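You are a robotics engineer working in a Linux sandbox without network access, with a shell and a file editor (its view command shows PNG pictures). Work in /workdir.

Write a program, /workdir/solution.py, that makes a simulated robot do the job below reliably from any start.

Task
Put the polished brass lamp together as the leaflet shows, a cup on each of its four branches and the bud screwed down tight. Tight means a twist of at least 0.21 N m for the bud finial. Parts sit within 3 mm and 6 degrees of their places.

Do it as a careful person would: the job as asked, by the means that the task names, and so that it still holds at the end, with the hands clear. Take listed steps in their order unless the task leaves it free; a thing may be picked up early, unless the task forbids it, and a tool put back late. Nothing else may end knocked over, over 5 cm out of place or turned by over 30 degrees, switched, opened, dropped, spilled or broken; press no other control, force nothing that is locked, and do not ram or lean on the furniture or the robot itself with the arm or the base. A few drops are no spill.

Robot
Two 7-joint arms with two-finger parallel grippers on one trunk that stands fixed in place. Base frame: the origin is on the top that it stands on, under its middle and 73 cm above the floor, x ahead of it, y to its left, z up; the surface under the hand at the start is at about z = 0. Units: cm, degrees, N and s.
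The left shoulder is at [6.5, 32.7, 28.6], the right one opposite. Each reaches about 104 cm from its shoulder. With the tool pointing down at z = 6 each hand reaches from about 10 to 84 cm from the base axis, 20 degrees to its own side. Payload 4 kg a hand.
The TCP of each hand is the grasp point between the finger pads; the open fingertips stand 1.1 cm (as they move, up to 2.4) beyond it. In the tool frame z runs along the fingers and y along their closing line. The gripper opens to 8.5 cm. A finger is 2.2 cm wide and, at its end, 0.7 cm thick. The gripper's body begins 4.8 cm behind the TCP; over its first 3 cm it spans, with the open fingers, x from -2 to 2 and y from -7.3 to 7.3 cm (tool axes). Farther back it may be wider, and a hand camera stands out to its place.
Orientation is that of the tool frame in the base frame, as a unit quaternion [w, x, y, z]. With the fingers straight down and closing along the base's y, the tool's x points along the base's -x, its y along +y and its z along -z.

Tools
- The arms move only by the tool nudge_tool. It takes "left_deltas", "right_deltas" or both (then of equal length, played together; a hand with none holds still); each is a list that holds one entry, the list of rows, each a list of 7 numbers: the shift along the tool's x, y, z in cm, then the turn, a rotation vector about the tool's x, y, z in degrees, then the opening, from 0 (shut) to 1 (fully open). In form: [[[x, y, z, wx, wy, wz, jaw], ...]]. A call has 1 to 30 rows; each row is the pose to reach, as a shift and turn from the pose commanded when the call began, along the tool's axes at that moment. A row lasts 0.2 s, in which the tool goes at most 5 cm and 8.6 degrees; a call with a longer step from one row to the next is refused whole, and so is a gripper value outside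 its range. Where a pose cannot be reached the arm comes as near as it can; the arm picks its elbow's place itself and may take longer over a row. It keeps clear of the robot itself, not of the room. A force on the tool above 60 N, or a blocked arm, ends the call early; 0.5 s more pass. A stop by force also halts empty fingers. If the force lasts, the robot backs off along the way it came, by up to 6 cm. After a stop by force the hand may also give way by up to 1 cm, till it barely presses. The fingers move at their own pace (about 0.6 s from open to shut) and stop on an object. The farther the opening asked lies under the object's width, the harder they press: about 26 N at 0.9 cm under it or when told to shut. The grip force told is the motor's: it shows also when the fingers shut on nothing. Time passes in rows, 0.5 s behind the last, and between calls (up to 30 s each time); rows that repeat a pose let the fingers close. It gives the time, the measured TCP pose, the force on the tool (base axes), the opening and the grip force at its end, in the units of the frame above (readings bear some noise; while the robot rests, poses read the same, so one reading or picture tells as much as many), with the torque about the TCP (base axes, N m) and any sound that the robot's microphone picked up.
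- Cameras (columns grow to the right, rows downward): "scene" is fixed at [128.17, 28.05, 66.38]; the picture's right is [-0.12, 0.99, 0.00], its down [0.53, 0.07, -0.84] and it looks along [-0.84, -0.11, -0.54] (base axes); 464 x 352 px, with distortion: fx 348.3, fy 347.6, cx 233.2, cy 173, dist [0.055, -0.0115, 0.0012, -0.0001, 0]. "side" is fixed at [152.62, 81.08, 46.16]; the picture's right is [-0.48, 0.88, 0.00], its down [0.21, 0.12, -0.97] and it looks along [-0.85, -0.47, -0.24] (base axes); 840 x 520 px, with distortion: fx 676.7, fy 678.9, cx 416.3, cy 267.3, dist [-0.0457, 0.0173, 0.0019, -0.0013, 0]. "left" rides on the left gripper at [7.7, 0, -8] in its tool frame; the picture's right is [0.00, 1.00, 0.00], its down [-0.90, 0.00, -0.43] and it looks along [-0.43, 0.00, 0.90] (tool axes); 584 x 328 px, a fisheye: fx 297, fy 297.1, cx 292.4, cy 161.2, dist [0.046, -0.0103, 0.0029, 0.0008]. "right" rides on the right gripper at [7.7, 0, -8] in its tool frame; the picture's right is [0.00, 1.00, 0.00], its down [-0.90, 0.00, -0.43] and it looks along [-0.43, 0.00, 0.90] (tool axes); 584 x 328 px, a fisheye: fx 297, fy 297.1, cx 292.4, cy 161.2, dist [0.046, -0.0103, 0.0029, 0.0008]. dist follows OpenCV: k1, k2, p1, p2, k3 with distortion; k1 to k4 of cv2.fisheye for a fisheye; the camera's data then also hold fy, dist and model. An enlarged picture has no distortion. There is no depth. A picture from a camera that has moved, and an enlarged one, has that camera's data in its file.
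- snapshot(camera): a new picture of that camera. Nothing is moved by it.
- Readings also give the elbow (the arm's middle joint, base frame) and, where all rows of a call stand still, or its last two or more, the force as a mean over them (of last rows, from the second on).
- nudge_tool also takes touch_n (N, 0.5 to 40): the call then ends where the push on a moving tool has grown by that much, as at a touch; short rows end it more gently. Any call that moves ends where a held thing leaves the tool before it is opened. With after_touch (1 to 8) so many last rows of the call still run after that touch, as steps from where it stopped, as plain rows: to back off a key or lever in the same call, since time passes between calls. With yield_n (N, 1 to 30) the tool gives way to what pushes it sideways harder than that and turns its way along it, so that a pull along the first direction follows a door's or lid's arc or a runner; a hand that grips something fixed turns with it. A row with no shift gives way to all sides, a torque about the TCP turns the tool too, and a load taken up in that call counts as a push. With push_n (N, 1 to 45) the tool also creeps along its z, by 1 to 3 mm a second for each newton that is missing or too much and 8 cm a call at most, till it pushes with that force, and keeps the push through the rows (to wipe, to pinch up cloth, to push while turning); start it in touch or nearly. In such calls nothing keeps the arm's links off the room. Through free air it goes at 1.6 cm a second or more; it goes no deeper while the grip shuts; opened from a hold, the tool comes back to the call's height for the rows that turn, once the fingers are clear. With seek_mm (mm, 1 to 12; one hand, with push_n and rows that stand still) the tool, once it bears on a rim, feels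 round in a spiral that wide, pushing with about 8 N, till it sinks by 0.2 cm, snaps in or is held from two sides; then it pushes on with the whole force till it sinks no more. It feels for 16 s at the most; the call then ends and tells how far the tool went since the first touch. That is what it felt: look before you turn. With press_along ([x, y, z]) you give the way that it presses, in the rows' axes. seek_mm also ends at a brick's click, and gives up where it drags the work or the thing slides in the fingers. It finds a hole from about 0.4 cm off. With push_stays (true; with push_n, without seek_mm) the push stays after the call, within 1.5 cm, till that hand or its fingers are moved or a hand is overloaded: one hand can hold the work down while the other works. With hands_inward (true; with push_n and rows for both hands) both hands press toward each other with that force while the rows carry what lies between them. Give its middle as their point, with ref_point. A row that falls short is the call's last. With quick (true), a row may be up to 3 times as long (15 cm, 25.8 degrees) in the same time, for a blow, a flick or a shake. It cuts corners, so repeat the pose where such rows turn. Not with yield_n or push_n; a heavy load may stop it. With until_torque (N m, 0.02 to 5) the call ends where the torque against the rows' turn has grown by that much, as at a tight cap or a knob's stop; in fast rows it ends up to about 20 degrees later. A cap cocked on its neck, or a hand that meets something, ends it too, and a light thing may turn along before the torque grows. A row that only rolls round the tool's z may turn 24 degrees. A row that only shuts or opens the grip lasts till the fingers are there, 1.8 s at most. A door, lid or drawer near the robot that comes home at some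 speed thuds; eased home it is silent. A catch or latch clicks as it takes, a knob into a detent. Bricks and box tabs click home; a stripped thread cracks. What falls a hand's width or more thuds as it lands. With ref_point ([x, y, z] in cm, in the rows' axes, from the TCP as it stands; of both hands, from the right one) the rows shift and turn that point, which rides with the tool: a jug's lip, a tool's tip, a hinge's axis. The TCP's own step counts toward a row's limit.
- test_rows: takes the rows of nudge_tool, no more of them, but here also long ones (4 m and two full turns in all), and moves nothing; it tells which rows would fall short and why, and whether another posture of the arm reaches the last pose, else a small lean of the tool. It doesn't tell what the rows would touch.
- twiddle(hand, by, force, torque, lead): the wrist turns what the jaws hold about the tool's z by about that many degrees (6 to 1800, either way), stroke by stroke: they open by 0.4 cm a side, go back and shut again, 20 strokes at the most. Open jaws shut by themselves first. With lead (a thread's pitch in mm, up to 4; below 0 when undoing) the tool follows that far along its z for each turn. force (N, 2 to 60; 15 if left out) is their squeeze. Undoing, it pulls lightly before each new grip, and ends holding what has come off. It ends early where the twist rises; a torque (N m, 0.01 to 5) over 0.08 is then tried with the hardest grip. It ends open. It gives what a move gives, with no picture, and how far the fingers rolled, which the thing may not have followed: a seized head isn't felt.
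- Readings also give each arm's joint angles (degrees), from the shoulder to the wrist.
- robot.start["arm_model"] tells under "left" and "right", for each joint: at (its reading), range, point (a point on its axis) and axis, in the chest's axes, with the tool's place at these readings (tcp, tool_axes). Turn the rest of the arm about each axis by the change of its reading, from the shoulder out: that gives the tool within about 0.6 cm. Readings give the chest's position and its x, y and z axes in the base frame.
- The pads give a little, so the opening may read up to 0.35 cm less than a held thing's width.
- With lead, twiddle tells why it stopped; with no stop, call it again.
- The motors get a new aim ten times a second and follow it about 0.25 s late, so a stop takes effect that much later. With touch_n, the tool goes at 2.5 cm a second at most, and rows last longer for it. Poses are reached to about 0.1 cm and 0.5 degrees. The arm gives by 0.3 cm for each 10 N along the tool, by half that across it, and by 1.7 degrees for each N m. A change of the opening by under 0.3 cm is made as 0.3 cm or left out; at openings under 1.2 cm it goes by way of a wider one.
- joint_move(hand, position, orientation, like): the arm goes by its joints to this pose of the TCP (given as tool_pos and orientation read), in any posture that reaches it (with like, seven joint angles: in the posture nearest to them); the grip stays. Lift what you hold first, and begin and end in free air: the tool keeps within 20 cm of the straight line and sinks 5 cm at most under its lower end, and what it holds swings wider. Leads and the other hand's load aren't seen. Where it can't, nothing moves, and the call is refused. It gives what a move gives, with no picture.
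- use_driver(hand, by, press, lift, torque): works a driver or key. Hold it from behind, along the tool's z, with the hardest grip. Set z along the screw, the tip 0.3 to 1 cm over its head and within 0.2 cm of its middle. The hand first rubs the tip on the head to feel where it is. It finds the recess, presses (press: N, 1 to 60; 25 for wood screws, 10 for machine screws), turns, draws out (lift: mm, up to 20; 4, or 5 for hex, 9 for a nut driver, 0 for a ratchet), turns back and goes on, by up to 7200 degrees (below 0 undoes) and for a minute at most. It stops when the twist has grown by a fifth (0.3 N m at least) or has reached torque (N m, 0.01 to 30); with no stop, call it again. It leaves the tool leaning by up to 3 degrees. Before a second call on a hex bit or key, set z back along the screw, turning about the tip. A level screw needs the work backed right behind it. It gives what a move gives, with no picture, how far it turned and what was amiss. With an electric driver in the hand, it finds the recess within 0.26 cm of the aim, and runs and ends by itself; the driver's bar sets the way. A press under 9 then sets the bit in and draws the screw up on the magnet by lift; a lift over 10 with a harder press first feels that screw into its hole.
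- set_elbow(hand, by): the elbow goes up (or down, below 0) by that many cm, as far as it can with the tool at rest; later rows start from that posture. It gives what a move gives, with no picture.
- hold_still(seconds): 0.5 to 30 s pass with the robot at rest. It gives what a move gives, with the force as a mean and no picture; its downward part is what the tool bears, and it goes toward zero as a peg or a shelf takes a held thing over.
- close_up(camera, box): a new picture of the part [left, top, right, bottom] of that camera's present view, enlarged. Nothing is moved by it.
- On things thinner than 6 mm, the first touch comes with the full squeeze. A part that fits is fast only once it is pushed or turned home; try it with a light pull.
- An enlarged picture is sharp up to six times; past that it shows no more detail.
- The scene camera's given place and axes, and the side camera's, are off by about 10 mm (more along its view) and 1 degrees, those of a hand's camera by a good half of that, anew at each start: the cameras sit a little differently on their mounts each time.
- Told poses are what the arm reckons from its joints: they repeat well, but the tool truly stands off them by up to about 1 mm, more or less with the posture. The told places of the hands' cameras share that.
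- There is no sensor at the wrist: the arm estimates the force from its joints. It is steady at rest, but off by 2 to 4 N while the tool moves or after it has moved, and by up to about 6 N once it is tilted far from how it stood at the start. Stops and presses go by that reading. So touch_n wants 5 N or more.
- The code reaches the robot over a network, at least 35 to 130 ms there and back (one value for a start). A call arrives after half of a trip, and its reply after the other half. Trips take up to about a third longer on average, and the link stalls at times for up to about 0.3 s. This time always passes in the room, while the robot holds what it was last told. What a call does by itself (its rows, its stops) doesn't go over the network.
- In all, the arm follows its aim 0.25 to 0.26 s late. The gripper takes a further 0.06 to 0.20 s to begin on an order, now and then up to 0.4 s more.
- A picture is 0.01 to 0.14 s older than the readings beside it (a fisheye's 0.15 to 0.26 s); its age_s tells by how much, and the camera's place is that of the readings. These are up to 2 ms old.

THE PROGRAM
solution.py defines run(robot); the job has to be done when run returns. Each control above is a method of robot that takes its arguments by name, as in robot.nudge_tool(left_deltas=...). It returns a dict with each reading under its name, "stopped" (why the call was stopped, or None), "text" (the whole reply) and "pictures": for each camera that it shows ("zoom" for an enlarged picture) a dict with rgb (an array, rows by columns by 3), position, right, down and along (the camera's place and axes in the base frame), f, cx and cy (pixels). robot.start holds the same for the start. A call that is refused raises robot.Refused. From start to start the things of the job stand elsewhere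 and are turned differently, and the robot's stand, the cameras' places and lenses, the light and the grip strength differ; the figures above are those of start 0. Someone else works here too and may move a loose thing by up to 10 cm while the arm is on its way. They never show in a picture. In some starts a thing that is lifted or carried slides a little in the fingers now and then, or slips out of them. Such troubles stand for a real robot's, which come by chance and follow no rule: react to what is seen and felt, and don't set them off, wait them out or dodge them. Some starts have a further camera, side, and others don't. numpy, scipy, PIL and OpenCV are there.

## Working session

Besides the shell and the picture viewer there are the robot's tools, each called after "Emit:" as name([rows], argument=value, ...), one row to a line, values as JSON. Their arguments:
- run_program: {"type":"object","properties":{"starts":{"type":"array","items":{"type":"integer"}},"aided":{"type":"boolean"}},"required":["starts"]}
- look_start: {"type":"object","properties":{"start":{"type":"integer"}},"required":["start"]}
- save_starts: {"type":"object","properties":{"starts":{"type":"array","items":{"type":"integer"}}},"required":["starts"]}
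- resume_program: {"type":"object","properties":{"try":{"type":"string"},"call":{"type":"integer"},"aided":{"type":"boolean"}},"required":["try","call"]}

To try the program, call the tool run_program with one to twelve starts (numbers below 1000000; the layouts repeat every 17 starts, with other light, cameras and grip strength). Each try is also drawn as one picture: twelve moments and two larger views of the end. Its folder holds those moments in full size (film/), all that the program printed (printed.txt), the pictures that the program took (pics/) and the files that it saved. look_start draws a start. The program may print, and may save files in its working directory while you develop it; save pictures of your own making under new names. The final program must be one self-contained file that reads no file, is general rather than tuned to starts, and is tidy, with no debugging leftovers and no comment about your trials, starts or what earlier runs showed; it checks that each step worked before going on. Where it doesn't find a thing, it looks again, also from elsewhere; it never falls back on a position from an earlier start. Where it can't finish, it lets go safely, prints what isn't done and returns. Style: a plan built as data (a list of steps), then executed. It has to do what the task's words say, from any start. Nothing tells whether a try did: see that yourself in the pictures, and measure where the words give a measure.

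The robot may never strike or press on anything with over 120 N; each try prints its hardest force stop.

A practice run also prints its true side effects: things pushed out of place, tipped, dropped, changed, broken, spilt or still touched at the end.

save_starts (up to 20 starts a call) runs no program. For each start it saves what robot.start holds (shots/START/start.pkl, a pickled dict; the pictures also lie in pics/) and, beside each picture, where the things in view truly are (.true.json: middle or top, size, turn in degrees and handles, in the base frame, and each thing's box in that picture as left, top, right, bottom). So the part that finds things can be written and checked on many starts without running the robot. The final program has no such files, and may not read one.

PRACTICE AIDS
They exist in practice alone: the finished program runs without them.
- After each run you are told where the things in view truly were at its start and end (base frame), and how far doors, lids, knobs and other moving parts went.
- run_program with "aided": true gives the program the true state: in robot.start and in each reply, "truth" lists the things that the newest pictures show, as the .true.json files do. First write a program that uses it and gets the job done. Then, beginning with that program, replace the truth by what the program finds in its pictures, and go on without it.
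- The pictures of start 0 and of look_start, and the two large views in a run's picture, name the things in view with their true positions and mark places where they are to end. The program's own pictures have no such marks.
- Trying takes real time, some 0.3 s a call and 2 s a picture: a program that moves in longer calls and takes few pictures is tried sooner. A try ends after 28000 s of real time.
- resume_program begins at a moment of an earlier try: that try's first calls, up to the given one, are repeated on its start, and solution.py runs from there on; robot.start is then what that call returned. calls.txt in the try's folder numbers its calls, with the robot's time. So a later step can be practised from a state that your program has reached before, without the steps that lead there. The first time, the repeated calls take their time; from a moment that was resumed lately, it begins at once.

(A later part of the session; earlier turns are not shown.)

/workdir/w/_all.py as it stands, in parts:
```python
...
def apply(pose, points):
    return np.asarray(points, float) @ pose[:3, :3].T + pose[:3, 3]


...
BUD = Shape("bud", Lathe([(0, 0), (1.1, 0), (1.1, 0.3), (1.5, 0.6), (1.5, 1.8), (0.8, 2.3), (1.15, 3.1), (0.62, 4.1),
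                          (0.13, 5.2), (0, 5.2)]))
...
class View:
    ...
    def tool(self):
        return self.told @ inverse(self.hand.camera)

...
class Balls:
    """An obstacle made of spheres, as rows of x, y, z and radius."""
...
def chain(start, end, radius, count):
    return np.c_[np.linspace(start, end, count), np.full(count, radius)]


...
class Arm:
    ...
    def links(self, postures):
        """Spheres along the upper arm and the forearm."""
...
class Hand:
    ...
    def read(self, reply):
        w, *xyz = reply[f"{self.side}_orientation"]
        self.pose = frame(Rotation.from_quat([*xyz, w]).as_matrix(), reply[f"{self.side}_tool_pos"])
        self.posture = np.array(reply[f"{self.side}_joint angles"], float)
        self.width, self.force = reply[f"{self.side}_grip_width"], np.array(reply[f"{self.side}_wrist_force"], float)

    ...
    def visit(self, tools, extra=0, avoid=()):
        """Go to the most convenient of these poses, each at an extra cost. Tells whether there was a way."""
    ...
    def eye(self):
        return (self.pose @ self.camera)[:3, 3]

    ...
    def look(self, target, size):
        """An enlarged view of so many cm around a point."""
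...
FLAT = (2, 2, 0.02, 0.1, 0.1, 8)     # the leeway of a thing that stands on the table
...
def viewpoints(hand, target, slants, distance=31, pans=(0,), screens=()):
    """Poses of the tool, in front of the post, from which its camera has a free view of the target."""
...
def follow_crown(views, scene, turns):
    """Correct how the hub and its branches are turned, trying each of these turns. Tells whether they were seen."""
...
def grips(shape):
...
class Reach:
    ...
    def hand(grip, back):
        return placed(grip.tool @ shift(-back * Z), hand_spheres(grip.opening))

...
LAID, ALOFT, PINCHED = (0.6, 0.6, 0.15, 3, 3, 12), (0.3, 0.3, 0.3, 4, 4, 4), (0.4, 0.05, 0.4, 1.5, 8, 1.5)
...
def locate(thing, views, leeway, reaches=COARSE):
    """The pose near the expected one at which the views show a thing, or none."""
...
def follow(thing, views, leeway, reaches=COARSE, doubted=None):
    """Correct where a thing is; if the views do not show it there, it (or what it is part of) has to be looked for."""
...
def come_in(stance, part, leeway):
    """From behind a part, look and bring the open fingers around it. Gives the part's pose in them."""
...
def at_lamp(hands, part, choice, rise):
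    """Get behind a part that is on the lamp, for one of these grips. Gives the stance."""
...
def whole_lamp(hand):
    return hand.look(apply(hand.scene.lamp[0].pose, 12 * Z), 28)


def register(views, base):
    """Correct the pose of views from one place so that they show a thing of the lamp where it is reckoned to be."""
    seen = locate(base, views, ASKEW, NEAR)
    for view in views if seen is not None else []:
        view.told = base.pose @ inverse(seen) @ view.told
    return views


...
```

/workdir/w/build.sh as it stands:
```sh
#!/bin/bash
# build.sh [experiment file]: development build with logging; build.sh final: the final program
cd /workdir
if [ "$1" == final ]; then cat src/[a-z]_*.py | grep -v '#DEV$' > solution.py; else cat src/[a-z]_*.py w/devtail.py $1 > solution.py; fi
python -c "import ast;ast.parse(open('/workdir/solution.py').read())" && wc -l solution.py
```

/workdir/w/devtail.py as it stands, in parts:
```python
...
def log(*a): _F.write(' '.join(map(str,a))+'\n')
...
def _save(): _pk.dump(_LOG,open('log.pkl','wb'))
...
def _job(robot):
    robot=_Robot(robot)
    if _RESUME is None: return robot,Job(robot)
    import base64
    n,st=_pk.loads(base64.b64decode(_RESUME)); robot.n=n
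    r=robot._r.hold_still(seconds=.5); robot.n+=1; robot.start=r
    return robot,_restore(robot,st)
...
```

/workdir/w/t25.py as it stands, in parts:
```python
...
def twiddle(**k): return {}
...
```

```bash
cd /workdir && cat src/k_skills.py
```

```text
# --------------------------------------------------------------------------------------------------- skills

# The leeway of a part on the table, in the other hand or on the lamp, in the own fingers, and of what takes a part.
LAID, ALOFT, PINCHED = (0.6, 0.6, 0.15, 3, 3, 12), (0.3, 0.3, 0.3, 4, 4, 4), (0.4, 0.05, 0.4, 1.5, 8, 1.5)
TAKING = {FOOT: (0.2, 0.2, 0.03, 0.2, 0.2, 1), HUB: (0.2, 0.2, 0.05, 0.5, 0.5, 6), BRANCH: (0.3, 0.3, 0.1, 1, 1, 3)}
ASKEW, SLIDING = (0.2, 0.2, 0.2, 0.4, 0.4, 0.4), (0.06, 0.06, 0.4, 1, 1, 2)      # of a view; of a part on its seat
HOVER = 1.8     # how high a part is held over the mouth of its seat while it is lined up
HOME = 0.2      # the height above its seat up to which a part counts as home


def glance(hand, thing):
    return hand.look(thing.middle, 2 * thing.shape.radius + 3)


def locate(thing, views, leeway, reaches=COARSE):
    """The pose near the expected one at which the views show a thing, or none."""
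    hand = views[-1].hand
    screens = hand.scene.things(thing, *hand.scene.fixtures)
    screens.append(Thing(fingers(round(hand.other.width, 1)), hand.other.pose))
    pose, support = fit(views, thing.shape, thing.pose, leeway, reaches, screens)
    log('      locate', thing.shape.name, untwist(inverse(thing.pose) @ pose).round(2), 'support %.2f' % support, 'brass %.2f' % brass_share(views[-1], thing.shape, pose, screens), pose[:3, 3], 'v', views[-1].n)  #DEV
    return pose if support > SEEN else None


def follow(thing, views, leeway, reaches=COARSE, doubted=None):
    """Correct where a thing is; if the views do not show it there, it (or what it is part of) has to be looked for."""
    pose = locate(thing, views, leeway, reaches)
    if pose is None:
        (doubted or thing).sure = False
        raise Trouble(f"the {thing.shape.name} is not where it was")
    thing.move(pose)


def measure(hand):
    """Find out how the held part sits in the fingers, also if it has slid."""
    part, view = hand.held, glance(hand, hand.held)

    def attempt(x, z, swing):
        start = hand.pose @ twist((x, 0, z, 0, swing, 0)) @ hand.hold
        return fit([view], part.shape, start, PINCHED, COARSE, axes=hand.pose[:3, :3])

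    pose, support = attempt(0, 0, 0)
    if support < 0.33 or not close(pose, part.pose, 0.35, 5):
        pose, support = max([(pose, support), *(attempt(*slid) for slid in product((0, 0.7, -0.7), (0, 0.7, -0.7), (0, 14, -14)))],
                            key=lambda entry: entry[1])
    log('      measure', part.shape.name, untwist(inverse(hand.pose) @ pose @ inverse(hand.hold)).round(2), 'support %.2f' % support, pose[:3, 3], 'v', view.n)  #DEV
    if support < SEEN:
        raise Trouble(f"the {part.shape.name} is not seen in the fingers")
    part.pose, hand.hold = pose, inverse(hand.pose) @ pose


def come_in(stance, part, leeway):
    """From behind a part, look and bring the open fingers around it. Gives the part's pose in them."""
    hand, views, tool = stance.hand, [], inverse(part.pose) @ stance.contact
    for back in (3.5, 2.5):
        views.append(glance(hand, part))
        follow(part, views, leeway)
        if leeway is LAID:
            part.pose = hand.scene.rested(part.shape, part.pose)
        if not close(part.pose @ tool, stance.contact, 0.6, 8):
            hand.slide(stance.contact @ shift(-BACK * Z))
            raise Trouble(f"the {part.shape.name} has shifted")
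        hand.slide(part.pose @ tool @ shift(-back * Z))
    if not hand.slide(part.pose @ tool, 0.3, touch_n=8):
        part.sure = False
        hand.slide(hand.aim @ shift(-BACK * Z), 1.5)
        raise Trouble(f"the fingers met something on their way to the {part.shape.name}")
    return inverse(tool)


def grasp(stance, part, leeway):
    hand, hold = stance.hand, come_in(stance, part, leeway)
    hand.set_fingers(0)
    hand.grip = stance.grip
    if abs(hand.width - stance.grip.width) > min(0.45, stance.grip.width / 2):
        part.sure = False
        release(hand)
        raise Trouble(f"the fingers missed the {part.shape.name}")
    hand.held, hand.hold = part, hold


def release(hand):
    """Let go and draw back along the fingers."""
    hand.held = None
    hand.set_fingers(hand.grip.opening)
    hand.slide(hand.aim @ shift(-BACK * Z), 1.5)


def get_behind(stance):
    stance.hand.other.park()
    stance.hand.prepare(stance.grip.opening)
    if not stance.hand.travel(stance.outer):
        raise Trouble(f"the {stance.hand.side} arm has no way to its grip")


def take(stance, part):
    get_behind(stance)
    grasp(stance, part, LAID)
    stance.hand.slide(shift(RISE * Z) @ stance.hand.aim, 1.0)
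    measure(stance.hand)


def at_lamp(hands, part, choice, rise):
    """Get behind a part that is on the lamp, for one of these grips. Gives the stance."""
    options = [stance for hand in hands
               for stance in islice(Reach(hand, alike(part.shape, part.pose), choice, rise, part).nearest(), 1)]
    if not options:
        raise Trouble(f"the {part.shape.name} cannot be gripped on the lamp")
    stance = min(options, key=lambda stance: stance.cost)
    get_behind(stance)
    return stance


def take_off(hands, part, seat):
    """Lift a part that has stuck above its seat off the lamp again."""
    rise = seat.rise - seat.offset(part.pose)[1]
    stance = at_lamp(hands, part, [grip for grip in grips(part.shape) if grip.final], rise)
    grasp(stance, part, ALOFT)
    stance.hand.slide(shift(rise * Z) @ stance.hand.aim, 0.5)


def as_held(hand):
    return [replace(hand.grip, tool=inverse(hand.hold), slack=0.1)]


def lower(hand, level, marks, touch=6, wiggle=0):
    """Lead the held part straight down past a level till it touches, slowly about the marked heights above it."""
    start, poses = hand.aim @ hand.hold, []
    height = start[2, 3] - level
    while height > -0.8:
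        height -= 0.1 if any(-0.9 < height - mark < 0.6 for mark in marks) else 0.45
        sway = turn(wiggle * bearing(60 * len(poses), 90))
        poses.append(shift((level + height - start[2, 3]) * Z) @ start @ sway @ inverse(hand.hold))
    hand.glide(poses, touch_n=touch)


def set_down(hand, ways):
    """Leave the held part in a free place, in one of these ways of resting. Tells whether there was one."""
    part, (poses, costs) = hand.held, rests(hand.scene, hand.held, ways)
    stance = len(poses) and hand.reach(Reach(hand, poses, as_held(hand), RISE).nearest(costs), "upper")
    if not stance:
        return False
    measure(hand)
    hand.slide(shift(2 * Z) @ stance.pose @ inverse(hand.hold))
    lower(hand, stance.pose[2, 3], [0])
    release(hand)
    follow(part, [glance(hand, part)], LAID)
    return True


def put_away(hand):
    """Leave the held part on the table, resting as steadily as the grip allows."""
    shape = hand.held.shape
    if not any(set_down(hand, [way]) for way in resting(shape)[:3]):
        raise Trouble(f"there is no place for the {shape.name}")


def hand_over(giver, seat):
    """Pass the held part to the other hand, in a grip that suits the seat. Tells whether there was a way."""
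    taker, part = giver.other, giver.held
    for posture, stance in islice(meetings(giver, seat), 3):
        taker.park()
        if giver.travel(posture):
            measure(giver)
            giver.slide(stance.pose @ inverse(giver.hold))
            taker.prepare(stance.grip.opening)
            if taker.travel(stance.outer):
                grasp(stance, part, ALOFT)
                release(giver)
                giver.park()
                measure(taker)
                return True
    return False


def onlookers(stance, seat):
    """The hands that watch a part go onto its seat, each in its place: the free one from two sides, or the holder."""
    hand, watcher, spheres = stance.hand, stance.hand.other, hand_spheres(stance.grip.opening)
    path = np.array([stance.contact @ shift(-BACK * Z), *(shift(up * Z) @ stance.contact for up in range(0, 18, 4))])
    claimed = Balls(np.concatenate([*placed(path, spheres), hand.arm.links(stance.outer)]), 3)
    hovering, target = (shift((seat.depth + HOVER) * Z) @ pose for pose in (stance.contact, seat.pose))
    target = target[:3, 3]
    watcher.prepare(OPEN)
    tools = viewpoints(watcher, target, (50, 62, 74), 25, (0, 30, -30), [Balls(placed(hovering, spheres), 0)])
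    likeness = 3 * ramp(parallax(watcher, tools, target, (hovering @ hand.camera)[:3, 3]), 70, 20)
    for _ in range(2):
        if watcher.visit(tools, likeness, [claimed]):
            yield watcher
            angles = parallax(watcher, tools, target, watcher.eye)
            likeness = np.where(angles > 35, 6 * ramp(angles, 70, 35), np.inf)
    yield hand


def whole_lamp(hand):
    return hand.look(apply(hand.scene.lamp[0].pose, 12 * Z), 28)


def register(views, base):
    """Correct the pose of views from one place so that they show a thing of the lamp where it is reckoned to be."""
    seen = locate(base, views, ASKEW, NEAR)
    for view in views if seen is not None else []:
        view.told = base.pose @ inverse(seen) @ view.told
    return views


def line_up(stance, seat):
    """Bring the held part down to just above its seat and see exactly how the two stand. Gives an onlooker."""
    hand, part, foot, eyes = stance.hand, stance.hand.held, stance.hand.scene.lamp[0], onlookers(stance, seat)
    measure(hand)
    eye = next(eyes)
    sights = [[whole_lamp(eye)]]
    follow(foot, sights[0], FLAT, WIDE[2:] + NEAR)
    follow(seat.base, sights[0], TAKING[seat.base.shape], COARSE, foot)
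    if not Reach(hand, [seat.matched(part.pose)], as_held(hand), seat.rise).feasible():
        raise Trouble(f"the {part.shape.name} or the lamp has shifted")
    hand.slide(shift((seat.depth + HOVER) * Z) @ seat.matched(part.pose) @ inverse(hand.hold))
    measure(hand)
    sights[0].append(eye.look(part.pose[:3, 3], 12))
    sights += [[whole_lamp(second), second.look(part.pose[:3, 3], 12)] for second in islice(eyes, 1)]
    follow(seat.base, sum(sights, []), TAKING[seat.base.shape], NEAR, foot)
    pose = locate(part, [view for views in sights for view in register(views, seat.base)], ALOFT)
    if pose is not None:
        part.pose, hand.hold = pose, inverse(hand.pose) @ pose
    return eye


def is_home(part, seat, eye):
    """Whether an onlooker, or else the hand that holds it, sees the part down on its seat."""
    pose = locate(part, register([whole_lamp(eye)], seat.base), SLIDING)
    if pose is None and eye.other.held:
        measure(eye.other)
        pose = part.pose
    log('      home?', pose is not None and np.round(seat.offset(pose), 2))  #DEV
    return pose is not None and seat.offset(pose)[0] < 0.35 and -0.4 < seat.offset(pose)[1] < HOME


def insert(hand, seat, eye):
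    """Lower the held part home from above its seat, feeling for the way in if it stands on the rim."""
    part, goal = hand.held, seat.matched(hand.held.pose)

    def height():
        return seat.offset(part.pose)[1]

    for aside in (0 * X, *(0.2 * bearing(azimuth, 90) for azimuth in (0, 180, 60, 240, 120, 300))):
        hand.settle(shift(aside + (seat.depth + 0.7) * Z) @ goal)
        lower(hand, goal[2, 3], [seat.depth, 0])
        log('      short %.2f' % height())  #DEV
        if height() < seat.depth - 0.3:
            break
    else:
        raise Trouble(f"the {part.shape.name} did not find its way in")
    for touch, wiggle in ((12, 0), (12, 1), (16, 1.5)):
        if height() < 0.5 and is_home(part, seat, eye):
            return
        lower(hand, goal[2, 3], [height(), 0], touch, wiggle)
        log('      pushed %.2f' % height())  #DEV
    if not is_home(part, seat, eye):
        raise Trouble(f"the {part.shape.name} did not go home")


def put_on(hand, seat):
    """Put the held part on its seat and let go. Tells whether the grip allows it."""
    part, foot, seating = hand.held, hand.scene.lamp[0], seat.reach(hand, as_held(hand))
    square_to_post = np.cos(4 * np.radians(angle(seating.poses[:, :3, 0], foot.pose[:3, 3] * (1, 1, 0)))) + 1
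    hand.other.park()
    stance = hand.reach(seating.nearest(3 * square_to_post * (part.shape is HUB)), "upper")
    if not stance:
        return False
    try:
        eye = line_up(stance, seat)
        insert(hand, seat, eye)
    except Trouble:
        hand.slide(shift((seat.rise - seat.offset(part.pose)[1]) * Z) @ hand.aim if hand.held
                   else hand.aim @ shift(-BACK * Z), 0.5)
        raise
    release(hand)
    part.pose = seat.matched(part.pose)
    part.sure = is_home(part, seat, eye)
    hand.other.park()
    if not part.sure:
        raise Trouble(f"the {part.shape.name} is not seen on its seat")
    return True


def screw_down(hands, bud, torque):
    """Turn the bud from above till it holds the torque."""
    upright = [grip for grip in grips(BUD) if grip.tool[2, 2] < -0.999 and abs(grip.tool[0, 3]) < 0.1 and grip.width > 3]
    stance = at_lamp(hands, bud, upright, 0)
    hand, robot = stance.hand, stance.hand.robot
    come_in(stance, bud, ALOFT)
    hand.grip = stance.grip
    log('CALLS', robot.n); hook(hand, bud)  #DEV
    for _ in range(3):
        reply = robot.twiddle(hand=hand.side, by=1800, force=20, torque=torque, lead=1.5)
        hand.read(reply)
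        hand.aim, hand.settled = hand.pose, False
        log('      twiddle', {k: v for k, v in reply.items() if not k.startswith(('left', 'right', 'chest', 'text'))})  #DEV
        if reply.get("fingers rolled", 0) < 1750:
            break
    hook2(hand, bud)  #DEV
    release(hand)
    return hand
```

```bash
cd /workdir && cat src/l_job.py; cat w/devtail.py w/e11.py w/dev.py w/tr.sh w/resume.sh w/ed.py
```

```text
# ------------------------------------------------------------------------------------------------------ job

@dataclass
class Put:
    """Put a part on what an earlier step put in place: at this pose in its frame, from so high above it."""
    name: str
    shape: Shape
    on: str
    at: np.ndarray
    depth: float

    def advance(self, job):
        """Do the next thing that the step needs. Tells whether it is done."""
        seat = Seat(self.shape, job.built[self.on], self.at, self.depth)
        for hand in job.hands:
            if part := hand.held:
                job.clear_up_doubts()
                if part.shape is self.shape and put_on(hand, seat):
                    return job.adopt(self.name, part, seat)
                return job.regrip(hand, seat)
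        if part := job.fallen_onto(seat):
            if seat.offset(part.pose)[1] < HOME:
                return job.adopt(self.name, part, seat)
            return take_off(job.hands, part, seat)
        job.clear_up_doubts()
        return job.fetch(seat)


@dataclass
class Tighten:
    """Screw down what an earlier step put on the rod, to this height and with this torque in N m."""
    name: str
    part: str
    height: float
    torque: float

    def advance(self, job):
        bud, foot = job.built[self.part], job.built["foot"]
        job.clear_up_doubts()
        hand = screw_down(job.hands, bud, self.torque)
        bud.pose = foot.pose @ shift(self.height * Z)
        follow(bud, [glance(hand, bud)], ALOFT)
        views = inspect(job.hands, apply(foot.pose, 14 * Z), (35, 50))
        follow(foot, views, FLAT)
        follow(bud, views, ALOFT)
        foot.sure = follow_crown(views, job.scene, range(-40, 48, 8))
        return True


def on_rod(name, shape, height):
    return Put(name, shape, "foot", shift(height * Z), FOOT.height - height)


PLAN = [
    on_rod("stout stem", STOUT, 5.4),
    on_rod("hub", HUB, 9.4),
    *(Put(f"branch {k}", BRANCH, "hub", turn(90 * k * Z) @ shift((SOCKET_RADIUS, 0, 2.2)), 1.7) for k in (1, 2, 3, 4)),
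    on_rod("slim stem", SLIM, 11.6),
    on_rod("dish", DISH, 16.6),
    on_rod("bud", BUD, 19.75),
    Tighten("tightening the bud", "bud", 19.0, 0.3),
    *(Put(f"cup {k}", CUP, f"branch {k}", shift(PIN), 1.0) for k in (1, 2, 3, 4))]


class Job:
    """The hands, what is known of the table, and how far the lamp has got."""

    def __init__(self, robot):
        self.scene = Scene()
        self.hands = left, right = Hand(robot, "left", self.scene), Hand(robot, "right", self.scene)
        left.other, right.other = right, left
        self.built, self.failed = {}, []

    def survey(self):
        find_loose(self.hands, KIT, get_bearings(self.hands))
        self.built["foot"] = self.scene.lamp[0]

    def missing(self):
        """The kinds of the parts that are neither on the lamp nor in a hand."""
        kinds = list(KIT)
        for part in self.scene.lamp[1:] + [hand.held for hand in self.hands if hand.held]:
            kinds.remove(part.shape)
        return kinds

    def clear_up_doubts(self):
        """Look for the lamp and for loose parts that were not where they should be, or not seen well."""
        scene, searched = self.scene, False
        if not scene.lamp[0].sure:
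            find_lamp(self.hands)
        scene.floor = 8
        for _ in KIT:
            doubtful = [part for part in scene.loose if not part.sure and all(part is not hand.held for hand in self.hands)]
            if doubtful and not review(self.hands, doubtful[0].middle):
                doubtful[0].sure = True
                if not searched:
                    find_loose(self.hands, self.missing())
                searched = True
        scene.floor = GRAZE

    def fallen_onto(self, seat):
        """The part, if one has left the fingers above this seat and is now seen on it."""
        for part in self.scene.loose:
            if part.shape is seat.shape and not part.sure and seat.offset(part.pose)[0] < 1.5:
                views = inspect(self.hands, apply(seat.pose, seat.shape.middle), (35, 50))
                for height in np.arange(0, min(seat.depth, 1.7), 0.6):
                    trial = Thing(part.shape, shift(height * Z) @ seat.matched(part.pose))
                    pose = locate(trial, views, (0.1, 0.1, 0.4, 2, 2, 10))
                    if pose is not None:
                        part.pose, part.sure = pose, True
                        return part
        return None

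    def fetch(self, seat):
        """Pick up a part for the seat. If none is free, the fingers may brush a neighbour, or it is taken away."""
        scene = self.scene
        parts = [part for part in scene.loose if part.shape is seat.shape]
        if not parts:
            find_loose(self.hands, self.missing())
            raise Trouble(f"no {seat.shape.name} was seen")
        neighbours = [[other] for other in scene.loose if other not in parts
                      and any(np.linalg.norm(other.middle - part.middle) < 10 for part in parts)]
        for berth, choice in [(BERTH, parts), (-0.15, parts), *product([BERTH], neighbours)]:
            for thing in [scene.fixtures[0], *scene.loose]:
                thing.berth = berth
            if option := choose(self.hands, choice, seat, self.failed):
                break
        else:
            for part in parts:
                part.sure = False
            raise Trouble(f"no {seat.shape.name} can be gripped")
        part, stance = option
        log('   take', stance.hand.side, _pp(part.pose), 'lean %.0f' % angle(stance.grip.tool[:3, 2], -Z), 'w', stance.grip.width, 'cost %.1f' % stance.cost, 'tool', stance.contact[:3, 2])  #DEV
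        self.failed.append(stance.contact)
        take(stance, part)
        self.failed.pop()

    def regrip(self, hand, seat):
        """Get rid of a grip that does not suit the seat."""
        if not (hand.held.shape is seat.shape is BRANCH and hand_over(hand, seat)):
            put_away(hand)

    def adopt(self, name, part, seat):
        log('   seated', untwist(inverse(seat.matched(part.pose)) @ part.pose).round(2))  #DEV
        part.pose, part.berth = seat.matched(part.pose), BERTH
        self.scene.loose.remove(part)
        self.scene.lamp.append(part)
        seat.base.riders.append(part)
        self.built[name] = part
        return True

    def do(self, step):
        for _ in range(14):
            _checkpoint(self)  #DEV
            try:
                if step.advance(self):
                    return
            except (Trouble, self.hands[0].robot.Refused) as trouble:
                print(f"{step.name}: {trouble}")
                log('TROUBLE', trouble)  #DEV
        raise Trouble("too many attempts")

    def withdraw(self):
        """Put down what is still held, and take the hands away."""
        for hand in self.hands:
            try:
                if hand.held:
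                    put_away(hand)
                hand.park()
            except (Trouble, hand.robot.Refused) as trouble:
                print(trouble)


def run(robot):
    job, left = Job(robot), list(PLAN)
    try:
        job.survey()
        while left:
            job.do(left[0])
            left.pop(0)
        print("The lamp is put together.")
    except (Trouble, robot.Refused) as trouble:
        print(f"Giving up: {trouble}. Not done: {', '.join(step.name for step in left)}.")
    job.withdraw()
# ---- development logging (not part of the final program)
import pickle as _pk, time as _tm
np.set_printoptions(suppress=True, linewidth=200, precision=2)
_F=open('trace.txt','w',buffering=1)
def log(*a): _F.write(' '.join(map(str,a))+'\n')
_LOG=[]; _T0=_tm.time(); TAG=['']
_vi=View.__init__
def _vinit(self,picture,hand):
    _vi(self,picture,hand); self.n=len(_LOG)
    _LOG.append(dict({k:v for k,v in picture.items() if k!='rgb'},png=cv2.imencode('.jpg',picture['rgb'][:,:,::-1],[cv2.IMWRITE_JPEG_QUALITY,98,cv2.IMWRITE_JPEG_SAMPLING_FACTOR,cv2.IMWRITE_JPEG_SAMPLING_FACTOR_444])[1],side=hand.side,w=hand.width,T=hand.pose,q=hand.posture,camera=hand.camera,mount=hand.mount,tag=TAG[0],
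        things=[(t.shape.name,t.pose) for t in hand.scene.things()],held=hand.held and (hand.held.shape.name,hand.hold)))
View.__init__=_vinit
def _save(): _pk.dump(_LOG,open('log.pkl','wb'))
def _pp(p): return '(%.2f %.2f %.2f) z[%.2f %.2f %.2f] x[%.2f %.2f %.2f]'%(*p[:3,3],*p[:3,2],*p[:3,0])
class _Robot:
    def __init__(s,r): s._r=r; s.start=r.start; s.Refused=r.Refused; s.n=0
    def __getattr__(s,name):
        f=getattr(s._r,name)
        def g(**kw):
            s.n+=1
            try: r=f(**kw)
            except Exception as e:
                log('   #%d'%s.n,name,'REFUSED',e,{k:np.round(v,1).tolist() if isinstance(v,list) and name=='joint_move' else '' for k,v in kw.items()}); raise
            if name not in('close_up','snapshot','hold_still','test_rows'):
                side=kw.get('hand') or ('left' if 'left_deltas' in kw else 'right'); o={k:v for k,v in kw.items() if k not in('hand','position','orientation','like') and 'deltas' not in k}
                extra=np.round(kw[side+'_deltas'][0][-1],2).tolist() if name=='nudge_tool' else ''
                if name=='joint_move': extra='q %s dq %.0f'%(np.round(r[side+'_joint angles']).astype(int).tolist(),abs(np.array(r[side+'_joint angles'])-kw['like']).max())
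                known=('clock','left','right','chest'); rest=' | '.join(l for l in r['text'].split('\n') if l and not l.startswith(known))
                log('   #%d %.0fs/%.0f'%(s.n,r['clock'],_tm.time()-_T0),name[:5],side[0],extra,o or '','->',r[side+'_tool_pos'],'F',r[side+'_wrist_force'],'w',r[side+'_grip_width'],rest.replace('the commanded pose now lies on the row\'s line, as far along as the tool got','').replace('the force on the tool changed by as much as was asked','TOUCH')[:500])
            s.last=r; return r
        return g
_SH={s.name:s for s in (FOOT,STOUT,HUB,SLIM,DISH,BUD,CUP,BRANCH,LEAFLET,PARTS_BOARD,BRANCH_BOARD)}
_CK={}; _RESUME=None
def _checkpoint(job):
    sc=job.scene; allt=sc.fixtures+sc.lamp+sc.loose; ix=lambda t: None if t is None else allt.index(t)
    gi=lambda h: h.held and grips(h.held.shape).index(h.grip)
    st=dict(things=[(t.shape.name,t.pose,t.berth,[ix(r) for r in t.riders],t.sure) for t in allt],counts=(len(sc.fixtures),len(sc.lamp)),table=sc.table.corners,floor=sc.floor,
        built={k:ix(t) for k,t in job.built.items()},failed=job.failed,
        hands=[dict(lens={k:v for k,v in h.lens.items() if k!='rgb'},size=h.lens['rgb'].shape,held=ix(h.held),grip=gi(h),**{k:getattr(h,k) for k in ('camera','mount','aim','opening','hold','posture')}) for h in job.hands])
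    n=job.hands[0].robot.n; _CK[n]=st; log('CHECKPOINT',n); _pk.dump(_CK,open('ckpt.pkl','wb'))
def _restore(robot,st):
    robot.start=dict(robot.start,pictures={s:dict(h['lens'],rgb=np.zeros(h['size'],np.uint8)) for s,h in zip(('left','right'),st['hands'])})
    job=Job(robot); sc=job.scene; allt=[Thing(_SH[n],p,b,[],su) for n,p,b,r,su in st['things']]
    for t,e in zip(allt,st['things']): t.riders=[allt[k] for k in e[3]]
    a,b=st['counts']; sc.fixtures,sc.lamp,sc.loose=allt[:a],allt[a:a+b],allt[a+b:]; sc.table=Outline(st['table']); sc.floor=st['floor']
    job.built={k:allt[i] for k,i in st['built'].items()}; job.failed=st['failed']
    for h,d in zip(job.hands,st['hands']):
        for k in ('camera','mount','aim','opening','hold'): setattr(h,k,d[k])
        if d['held'] is not None: h.held=allt[d['held']]; h.grip=grips(h.held.shape)[d['grip']]
    return job
def _job(robot):
    robot=_Robot(robot)
    if _RESUME is None: return robot,Job(robot)
    import base64
    n,st=_pk.loads(base64.b64decode(_RESUME)); robot.n=n
    r=robot._r.hold_still(seconds=.5); robot.n+=1; robot.start=r
    return robot,_restore(robot,st)
def brass_share(view, shape, pose, screens):
    eye=view.pose[:3,3]; pts=apply(pose,shape.skin[::4]); at=view.pixels(pts); keep=view.holds(at,2)
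    for sh,p in [(view.fingers[0],view.pose@view.fingers[1]),*((t.shape,t.pose) for t in screens)]:
        b=inverse(p); keep[keep]=~sh.hides(apply(b,pts[keep]),apply(b,eye),.05)
    return view.sample(at[keep][None])[...,3].mean()/255 if keep.any() else 0
def hook(*a): pass
def hook2(*a): pass
import traceback
def print(*a): log('PRINT',*a)
_DONE=[]
def devrun(robot,first=0,last=99):
    robot,job=_job(robot)
    try:
        if not job.built: TAG[0]='survey'; job.survey(); log('found',[(p.shape.name,p.middle.round(1).tolist(),round(angle(p.pose[:3,2],Z)),p.sure) for p in job.scene.loose])
        for step in PLAN[first:last]:
            if step.name in job.built or isinstance(step,Tighten) and 'cup 1' in job.built: continue
            TAG[0]=step.name; log('STEP',step.name); job.do(step); _save()
        log('ALL DONE')
    except Exception:
        log(traceback.format_exc()[-1500:])
    try: job.withdraw()
    except Exception: log(traceback.format_exc()[-1500:])
    _save(); log('real',_tm.time()-_T0,'cpu',_tm.process_time())
def hook2(hand,bud):
    # how the torque grows when the bud is turned on by hand
    robot=hand.robot; key=hand.side+'_wrist_torque'
    log('   open torque',robot.hold_still(seconds=1)[key]); hand.set_fingers(0); log('   shut torque',robot.hold_still(seconds=1)[key])
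    for k in range(5):
        ok=hand.glide([hand.aim@turn(a*Z) for a in (.5,1,1.5,2)],until_torque=.4); log('   torque',robot.hold_still(seconds=1)[key],'j7',hand.posture[6])
        if not ok: break
def run(robot): devrun(robot)
import sys, pickle, time, glob, json, os
os.chdir('/workdir')
_src=''.join(open(f).read() for f in sorted(glob.glob('/workdir/src/[a-z]_*.py')))
open('/workdir/w/_all.py','w').write(_src); exec(compile(_src,'/workdir/w/_all.py','exec'))
np.set_printoptions(suppress=True,linewidth=200,precision=3)
class Stub:
    def __init__(s,camera,width=8.5): s.camera=camera; s.mount=np.eye(4); s.width=width
def mkview(p,hand):
    hand.width=p['w']; v=View(p,hand); v.p=p; return v
def oldlog(n):
    L=pickle.load(open(f'/workdir/runs/009_start{n}/log.pkl','rb')); S=[p for p in L if p['tag']=='station']
    hands={p['side']:Stub(inverse(p['T'])@told_camera(p)) for p in S}
    return [mkview(stitched([S[k+j] for j in (0,3,4,7,1,2,5,6)]),hands[S[k]['side']]) for k in range(0,len(S),8)],hands
def pp(pose): return '(%.2f %.2f %.2f) yaw %.1f tilt %.1f'%(*pose[:3,3],np.degrees(np.arctan2(pose[1,0],pose[0,0])),angle(pose[:3,2],Z))
def draw(view,items,scale=1,crop=None,im=None):
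    if im is None: im=view.rgb[:,:,::-1].copy()
    box=(0,0,*view.size)
    if crop:
        sh,pose=items[0]; c=view.pixels(apply(pose,sh.middle)); r=crop*view.f/apply(inverse(view.pose)@pose,sh.middle)[2]; box=(c[0]-r,c[1]-r,2*r,2*r)
    k=scale/box[2] if scale>10 else scale
    M=np.array([[k,0,-box[0]*k],[0,k,-box[1]*k]],float); im=cv2.warpAffine(im,M,(int(round(box[2]*k)),int(round(box[3]*k))),flags=cv2.INTER_CUBIC)
    for sh,pose in items:
        pr=Probe(view,sh,inverse(view.pose)@pose,.12,[view.fingers])
        if not pr.count: continue
        pl,tr=pr.match(np.zeros(pr.count),.03)
        for a,t in zip(pr.at,tr): cv2.circle(im,tuple(np.int32((a-box[:2])*k*16)),14,(0,255,0) if t>.2 else (255,0,255),-1,cv2.LINE_AA,4)
    return im
def tile(ims,cols,name='w/m.png'):
    h=max(i.shape[0] for i in ims); w=max(i.shape[1] for i in ims)
    ims=[cv2.copyMakeBorder(i,0,h-i.shape[0],0,w-i.shape[1],0) for i in ims]; ims+=[ims[0]*0]*(-len(ims)%cols)
    cv2.imwrite(name,np.vstack([np.hstack(ims[k:k+cols]) for k in range(0,len(ims),cols)]))
def calib(views,things,hands,rounds=((1.5,1,.6),COARSE)):
    # things: [(shape,pose,leeway)]
    for reaches in rounds:
        def sights(x):
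            x=x.reshape(-1,6); m={h:h.mount@twist(y) for h,y in zip(hands,x)}; P=[p@twist(y) for (s,p,l),y in zip(things,x[len(hands):])]
            return [(v,s,inverse(v.told@m[v.hand])@P[k],()) for k,(s,p,l) in enumerate(things) for v in views if v.holds(v.pixels(apply(p,s.middle)),-100)]
        x,sup=adjust(sights,[1,1,1,1.5,1.5,1.5]*len(hands)+[a for t in things for a in t[2]],reaches); x=x.reshape(-1,6)
        for h,y in zip(hands,x): h.mount=h.mount@twist(y)
        things=[(s,p@twist(y),l) for (s,p,l),y in zip(things,x[len(hands):])]
    return things,sup
def reshape(sightings,piece,reach=.2):
    # least-squares shifts of a piece's corners; sightings: (view,shape,pose)
    O=piece.profile if isinstance(piece,Lathe) else piece.section; n=len(O.corners); rows=[];rhs=[];ws=[]
    for v,sh,pose in sightings:
        rel=inverse(v.pose)@pose; pr=Probe(v,sh,rel,reach,[v.fingers])
        if not pr.count: continue
        pl,tr=pr.match(np.zeros(pr.count),reach*.4); P=apply(piece.back,pr.points)
        if isinstance(piece,Lathe): q=np.c_[np.hypot(P[:,0],P[:,1]),P[:,2]]; e1=unit(P*[1,1,0]); ok=np.ones(len(P),bool)
        else: q=P[:,[0,2]]; e1=P*0+X; ok=abs(P[:,1])<piece.half+1e-6
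        s=np.clip(np.einsum('nkj,kj->nk',q[:,None]-O.corners,O.sides)/np.maximum((O.sides**2).sum(1),1e-9),0,1); d=np.linalg.norm(q[:,None]-O.corners-s[...,None]*O.sides,axis=2)
        k=d.argmin(1); s=s[np.arange(len(k)),k]; ok&=d.min(1)<1e-3
        def J(e): return np.sum((v.project(apply(rel,pr.points+1e-3*e@piece.pose[:3,:3].T))-pr.at)*pr.across,1)*pr.pixel/1e-3
        j1,j2,j3=J(e1),J(P*0+Z),J(np.sign(P[:,1:2])*Y)
        for i in np.flatnonzero(ok):
            r=np.zeros(2*n+1); r[2*k[i]:2*k[i]+2]+=(1-s[i])*np.array([j1[i],j2[i]]); k2=(k[i]+1)%n; r[2*k2:2*k2+2]+=s[i]*np.array([j1[i],j2[i]])
            if isinstance(piece,Prism): r[-1]=j3[i]
            rows.append(r); rhs.append(pl[i]); ws.append(tr[i]/(tr[i]+.25))
    Jm,b,w=map(np.array,(rows,rhs,ws)); x=np.zeros(2*n+1)
    for it in range(15):
        ww=w/(1+((Jm@x-b)/.025)**2); N=(Jm.T*ww)@Jm; x=np.linalg.solve(N+np.eye(2*n+1)*.5,Jm.T@(ww*b))
    for c,d,m in zip(O.corners,x[:-1].reshape(-1,2),np.diag(N)[:-1].reshape(-1,2)): print('  ',c,'->',(c+d).round(3),m.round())
    if isinstance(piece,Prism): print('   thickness',2*(piece.half+x[-1]))
    return O.corners+x[:-1].reshape(-1,2)

def truth(n):
    out={}
    for f in sorted(glob.glob(f'/workdir/shots/{n}/pics/*.true.json')):
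        for x in json.load(open(f))['things']: out[x['name'],tuple(x['centre'])]=x
    return list(out.values())
import types
def fake(n):
    s=pickle.load(open(f'/workdir/shots/{n}/start.pkl','rb')); rb=types.SimpleNamespace(start=s); sc=Scene(); L,R=Hand(rb,'left',sc),Hand(rb,'right',sc); L.other,R.other=R,L
    return sc,L,R
def teleport(h,q): h.posture=q; h.aim=h.pose=h.arm.forward(q)[1]
SHAPES={s.name:s for s in (FOOT,STOUT,HUB,SLIM,DISH,BUD,CUP,BRANCH,LEAFLET,PARTS_BOARD,BRANCH_BOARD,POST,ARM_BASE)}
def readlog(d): return pickle.load(open(f'/workdir/runs/{d}/log.pkl','rb'))
def logview(p,hand=None):
    if hand is None: hand=Stub(p['camera']); hand.mount=p['mount']; hand.side=p['side']
    return mkview(dict(p,rgb=cv2.imdecode(p['png'],1)[:,:,::-1].copy()),hand)
def surveylog(d):
    L=readlog(d); hands={p['side']:Stub(p['camera']) for p in L}
    return [logview(p,hands[p['side']]) for p in L if p['tag'] in('station','foot')],hands
def calibrated(n):
    C=pickle.load(open('w/cal11.pkl','rb'))[n]; V,hands=surveylog(f'011_start{n}')
    for s,h in hands.items(): h.mount=C[0][s]; h.side=s
    return V,hands,[Thing(SHAPES[k],p) for k,p in C[1]]
DBG=lambda *a: None
TN={'stout lamp stem':STOUT,'branch hub':HUB,'slim lamp stem':SLIM,'crown dish':DISH,'lamp branch':BRANCH,'wick cup':CUP,'bud finial':BUD}
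def scene_of(V,F):
    sc=Scene(); pl=Overhead(V[:6]); [pl.clear(f) for f in F]; sc.table=pl.table(); sc.lamp=F[:1]; sc.fixtures=F[1:]; sc.floor=.12; return sc
def compare(n,P):
    out=[]; left=list(P)
    for x in truth(n):
        if x['name'] in TN:
            c=[p for p in left if p.shape is TN[x['name']]]
            if not c: out.append('MISSING '+x['name']+str(x['centre'])); continue
            p=min(c,key=lambda p:np.linalg.norm(p.middle-x['centre'])); d=np.linalg.norm(p.middle-x['centre']); dt=angle(p.pose[:3,2],Z)-x['tilt']
            if d<3: left.remove(p)
            if d>.4 or abs(dt)>6: out.append('%s %s d %.1f tilt %.0f/%d'%(x['name'],x['centre'],d,dt+x['tilt'],x['tilt']))
    return out+['EXTRA %s %s'%(p.shape.name,p.middle.round(1)) for p in left]
def world(n):
    sc,L,R=fake(n); C=pickle.load(open('w/cal11.pkl','rb'))[n]; F=[Thing(SHAPES[k],p) for k,p in C[1]]
    F[1].berth=.3; F[2].berth=F[3].berth=GRAZE; sc.lamp=F[:1]; sc.fixtures=F[1:]; sc.floor=GRAZE
    sc.loose=[Thing(SHAPES[k],sc.rested(SHAPES[k],p)) for k,p in pickle.load(open(f'w/parts{n}.pkl','rb'))]
    for h in (L,R): teleport(h,h.home)
    return sc,L,R
def log(*a): print(*a)
def _pp(p): return '(%.2f %.2f %.2f) z[%.2f %.2f %.2f] x[%.2f %.2f %.2f]'%(*p[:3,3],*p[:3,2],*p[:3,0])
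def offline(run,call):
    # the job at a checkpoint, with the arms where the trace last had them
    import re
    g=globals(); src=open('/workdir/w/devtail.py').read(); exec(src[src.index('_SH='):src.index('def _job')],g)
    st=pickle.load(open(f'runs/{run}/ckpt.pkl','rb'))[call]; rb=types.SimpleNamespace(start=pickle.load(open('shots/0/start.pkl','rb')),Refused=KeyError,n=0)
    job=_restore(rb,st)
    for h,d in zip(job.hands,st['hands']):
        q=[l for l in open(f'runs/{run}/trace.txt') if re.match(r'   #\d+ \S+ joint '+h.side[0],l) and int(l.split()[0][1:])<=call][-1]
        q=np.array(eval(re.search(r'q (\[.*?\])',q).group(1)),float); o,s=h.arm.solve(h.aim[None]); h.posture=d.get('posture',o[0][abs(o[0]-q).sum(1).argmin()]); h.pose=h.aim; h.width=h.grip.width if h.held else h.opening
    return job
#!/bin/bash
# tr.sh run: the outline of a trace
grep -aE '^(STEP|TROUBLE|ALL|real|   take|   seated|      (short|pushed|twiddle|lamp|crown)|Trace|[A-Za-z<_>.]*(Error|Trouble)|PRINT Giv)|REFUSED' /workdir/runs/$1/trace.txt | sed -E 's/ z\[[^]]*\] x\[[^]]*\]//; s/ tool \[.*//; s/ +/ /g' | cut -c1-${2:-110} | tr '\n' '|' | sed 's/|STEP/\nSTEP/g'; echo
#!/bin/bash
# resume.sh experiment run call
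cd /workdir; w/build.sh $1
python - <<PY
import pickle,base64
ck=pickle.load(open('runs/$2/ckpt.pkl','rb')); print(list(ck))
open('solution.py','a').write('\n_RESUME=%r\n'%base64.b64encode(pickle.dumps(($3,ck[$3]))))
PY
def sub(f,a,b,n=1):
    f='/workdir/src/'+f; s=open(f).read(); assert s.count(a)>=1,(f,a)
    if n==1: assert s.count(a)==1,(f,a,s.count(a))
    open(f,'w').write(s.replace(a,b))
def cut(f,a,b,new):
    "replace from the start of a up to the start of b (or the end)"
    f='/workdir/src/'+f; s=open(f).read(); i=s.index(a); j=s.index(b,i+1) if b else len(s)
    open(f,'w').write(s[:i]+new+s[j:])
```

```bash
cd /workdir && grep -a -A8 'twidd' runs/018_start0/trace.txt | cut -c1-420 | head -24; grep -a 'twidd' runs/01[4-7]*/trace.txt | cut -c1-500 | head; ls runs/018_start0 runs/019_start8; grep -a twid runs/*/calls.txt | cut -c1-260 | head -12
```

```text
   #562 1053s/2027 twidd l  {'by': 1800, 'force': 20, 'torque': 0.3, 'lead': 1.5} -> [32.31, 10.44, 21.5] F [1.5, 0.5, 0.5] w 4.67 fingers rolled: 740.0 | strokes: 5
      twiddle {'stopped': None, 'clock': 1053.4, 'fingers rolled': 740.0, 'strokes': 5, 'pictures': {}}
   open torque [0.02, 0.2, 0.14]
   #564 1056s/2034 nudge l [0.0, 0.0, 0.0, 0.0, 0.0, 0.0, 0.0]  -> [32.32, 10.44, 21.5] F [1.7, 0.4, 0.7] w 3.05 
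   shut torque [-0.03, 0.21, 0.16]
   #566 1059s/2046 nudge l [0.0, 0.0, 0.0, -0.0, 0.0, 2.0, 0.0] {'until_torque': 0.4} -> [32.32, 10.44, 21.5] F [2.1, 0.3, 0.2] w 3.05 
   torque [0.03, 0.13, 0.05] j7 145.2
   #568 1062s/2059 nudge l [0.0, 0.0, 0.0, 0.0, -0.0, 2.0, 0.0] {'until_torque': 0.4} -> [32.32, 10.44, 21.5] F [1.9, -0.1, 0.1] w 3.05 
   torque [0.06, 0.15, 0.08] j7 147.1
   #570 1065s/2071 nudge l [0.0, 0.0, 0.0, -0.0, 0.0, 2.0, 0.0] {'until_torque': 0.4} -> [32.32, 10.44, 21.5] F [1.6, 0.4, -1.1] w 3.05 
runs/015_start6/trace.txt:   #336 505s/797 twidd l  {'by': 360, 'force': 20, 'torque': 0.3, 'lead': 1.5} -> [19.87, 4.99, 22.82] F [-1.7, -0.5, 0.0] w 4.61 fingers rolled: 360.0 | strokes: 3
runs/015_start6/trace.txt:   #340 541s/896 twidd l  {'by': 360, 'force': 20, 'torque': 0.3, 'lead': 1.5} -> [19.8, 4.92, 22.72] F [-1.0, 0.9, 0.3] w 4.67 fingers rolled: 360.0 | strokes: 4
runs/015_start6/trace.txt:   #344 575s/984 twidd l  {'by': 360, 'force': 20, 'torque': 0.3, 'lead': 1.5} -> [19.79, 4.94, 22.54] F [-1.0, 0.3, 0.9] w 4.64 fingers rolled: 360.0 | strokes: 4
runs/015_start6/trace.txt:   #348 609s/1069 twidd l  {'by': 360, 'force': 20, 'torque': 0.3, 'lead': 1.5} -> [19.82, 4.91, 22.44] F [-1.9, 0.7, -0.3] w 4.51 fingers rolled: 360.0 | strokes: 4
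runs/015_start6/trace.txt:   #352 643s/1172 twidd l  {'by': 360, 'force': 20, 'torque': 0.3, 'lead': 1.5} -> [19.84, 4.91, 22.42] F [-1.1, 0.0, -0.8] w 4.48 fingers rolled: 360.0 | strokes: 4
runs/018_start0:
calls.txt
ckpt.pkl
film.png
log.pkl
printed.txt
solution.py
trace.txt

runs/019_start8:
calls.txt
film
film.png
pics
printed.txt
solution.py
trace.txt
runs/015_start6/calls.txt:335 505.0 s twiddle
runs/015_start6/calls.txt:339 541.0 s twiddle
runs/015_start6/calls.txt:343 574.6 s twiddle
runs/015_start6/calls.txt:347 609.2 s twiddle
runs/015_start6/calls.txt:351 643.4 s twiddle
runs/018_start0/calls.txt:562 1053.4 s twiddle
runs/018_start11/calls.txt:699 1250.6 s twiddle
runs/018_start6/calls.txt:735 1270.6 s twiddle
```

```bash
cd /workdir && grep -an 'CHECKPOINT\|^STEP' runs/018_start0/trace.txt | sed -n '/bud/,/cup 1/p' | tr '\n' ' '; awk '/STEP tight/,/STEP cup 1/' runs/018_start0/trace.txt | cut -c1-200 | grep -av 'torque' | head -50
```

```text
448:STEP bud 449:CHECKPOINT 516 461:CHECKPOINT 529 489:STEP tightening the bud 490:CHECKPOINT 552 523:STEP cup 1 STEP tightening the bud
CHECKPOINT 552
   #553 985s/1837 joint l q [3, 19, -9, 96, -19, 80, 143] dq 1  -> [38.29, 16.25, 27.63] F [3.4, -0.6, -1.5] w 4.67 
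   #554 987s/1840 joint l q [39, 6, -2, 101, 0, 72, 136] dq 2  -> [32.29, 10.4, 29.87] F [1.7, 1.1, -1.2] w 4.67 
      locate bud [-0.08  0.06 -0.15  0.34  0.15  0.  ] support 0.32 brass 0.98 [32.37 10.44 19.64] v 153
   #557 989s/1844 nudge l [-0.06, 0.04, 4.65, 0.04, -0.37, -0.0, 0.55]  -> [32.3, 10.46, 25.16] F [1.0, 0.1, 1.6] w 4.67 
      locate bud [ 0.02 -0.03  0.14  0.17 -0.1   0.  ] support 0.36 brass 0.96 [32.34 10.44 19.78] v 154
   #560 991s/1847 nudge l [0.04, 0.01, 0.86, 0.17, -0.1, -0.0, 0.55]  -> [32.35, 10.44, 24.36] F [0.6, -0.1, 1.3] w 4.67 
   #561 994s/1849 nudge l [-0.0, 0.0, 2.5, 0.0, 0.0, 0.0, 0.55] {'touch_n': 8} -> [32.3, 10.41, 21.81] F [2.1, 0.0, 1.0] w 4.67 
CALLS 561
      twiddle {'stopped': None, 'clock': 1053.4, 'fingers rolled': 740.0, 'strokes': 5, 'pictures': {}}
   #564 1056s/2034 nudge l [0.0, 0.0, 0.0, 0.0, 0.0, 0.0, 0.0]  -> [32.32, 10.44, 21.5] F [1.7, 0.4, 0.7] w 3.05 
   #576 1074s/2105 nudge l [0.0, 0.0, 0.0, 0.0, 0.0, 0.0, 0.55]  -> [32.32, 10.44, 21.49] F [1.7, 0.2, 0.7] w 4.67 
   #577 1075s/2107 nudge l [0.0, 0.0, -8.0, 0.0, 0.0, 0.0, 0.55]  -> [32.28, 10.59, 29.48] F [1.1, 0.1, -2.1] w 4.67 
      locate bud [ 0.14 -0.02  0.19 -0.09 -0.05  0.  ] support 0.34 brass 0.98 [32.42 10.39 19.23] v 155
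   #580 1078s/2111 nudge l [0.0, 0.0, 0.0, 0.0, 0.0, 0.0, 1.0]  -> [32.28, 10.6, 29.41] F [1.0, 0.1, -2.1] w 8.53 
   #581 1081s/2115 joint l q [-30, 23, -1, 112, -42, 92, 146] dq 1  -> [34.51, 25.3, 29.86] F [2.1, -1.1, -0.6] w 8.53 
   #584 1087s/2124 joint l q [-8, 40, -29, 67, -18, 102, 66] dq 1  -> [44.56, 13.65, 31.79] F [3.0, 1.2, -0.7] w 8.53 
      locate foot [ 0.09 -0.06 -0.01 -0.01 -0.    0.23] support 0.52 brass 0.92 [32.3  10.39  0.03] v 157
      locate bud [-0.2   0.1   0.24 -0.34 -0.02  0.  ] support 0.36 brass 0.92 [32.3  10.42 19.46] v 157
      crown [ 0.04  0.05  0.    0.   -0.    2.  ] support 0.24 v 157
STEP cup 1
```

```bash
cd /workdir && cat > w/e13.py <<'EOF'
def run(robot):
    robot,job=_job(robot)
    try:
        hands=job.hands; bud=job.built['bud']; foot=job.built['foot']
        upright = [grip for grip in grips(BUD) if grip.tool[2, 2] < -0.999 and abs(grip.tool[0, 3]) < 0.1 and grip.width > 3]
        stance = at_lamp(hands, bud, upright, 0); hand=stance.hand; eye=hand.other
        come_in(stance, bud, ALOFT); hand.grip=stance.grip
        claimed=Balls(np.concatenate([chain(bud.middle+6*Z,bud.middle+16*Z,11,3),hand.arm.links(hand.posture)]),3)
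        tools=viewpoints(eye,apply(foot.pose,16*Z),(62,74),28,(0,30,-30))
        log('eye',eye.visit(tools,0,[claimed]))
        def see():
            v=[whole_lamp(eye)]; follow(foot,v,FLAT); follow_crown(v,job.scene,range(-40,48,8)); v.append(eye.look(bud.middle,10))
            v=register(v,foot); p=locate(bud,v,(.1,.1,.4,1,1,1))
            if p is not None: bud.pose=p
        see()
        done=0
        for k in range(7):
            reply=robot.twiddle(hand=hand.side,by=1800,force=20,torque=.3,lead=1.5); hand.read(reply); hand.aim,hand.settled=hand.pose,False
            log('TEXT',[l for l in reply['text'].split('\n') if not l.startswith(('right','chest'))],{k: v for k, v in reply.items() if not k.startswith(('left', 'right', 'chest', 'text'))})
            see(); _save()
            if reply['stopped'] or reply['strokes']<4:
                done+=1
                if done==2: break
    except Exception: log(traceback.format_exc()[-1500:])
    _save()
import traceback
def print(*a): log('PRINT',*a)
EOF
w/resume.sh w/e13.py 018_start0 552 | tail -1 | cut -c1-100; sed -n '550,554p' runs/018_start0/calls.txt
```

```text
[68, 163, 203, 216, 240, 253, 275, 282, 297, 319, 333, 355, 378, 394, 414, 438, 453, 479, 492, 516, 
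550 977.0 s close_up
551 979.7 s joint_move
552 982.2 s joint_move
553 984.8 s joint_move
554 987.1 s joint_move
```

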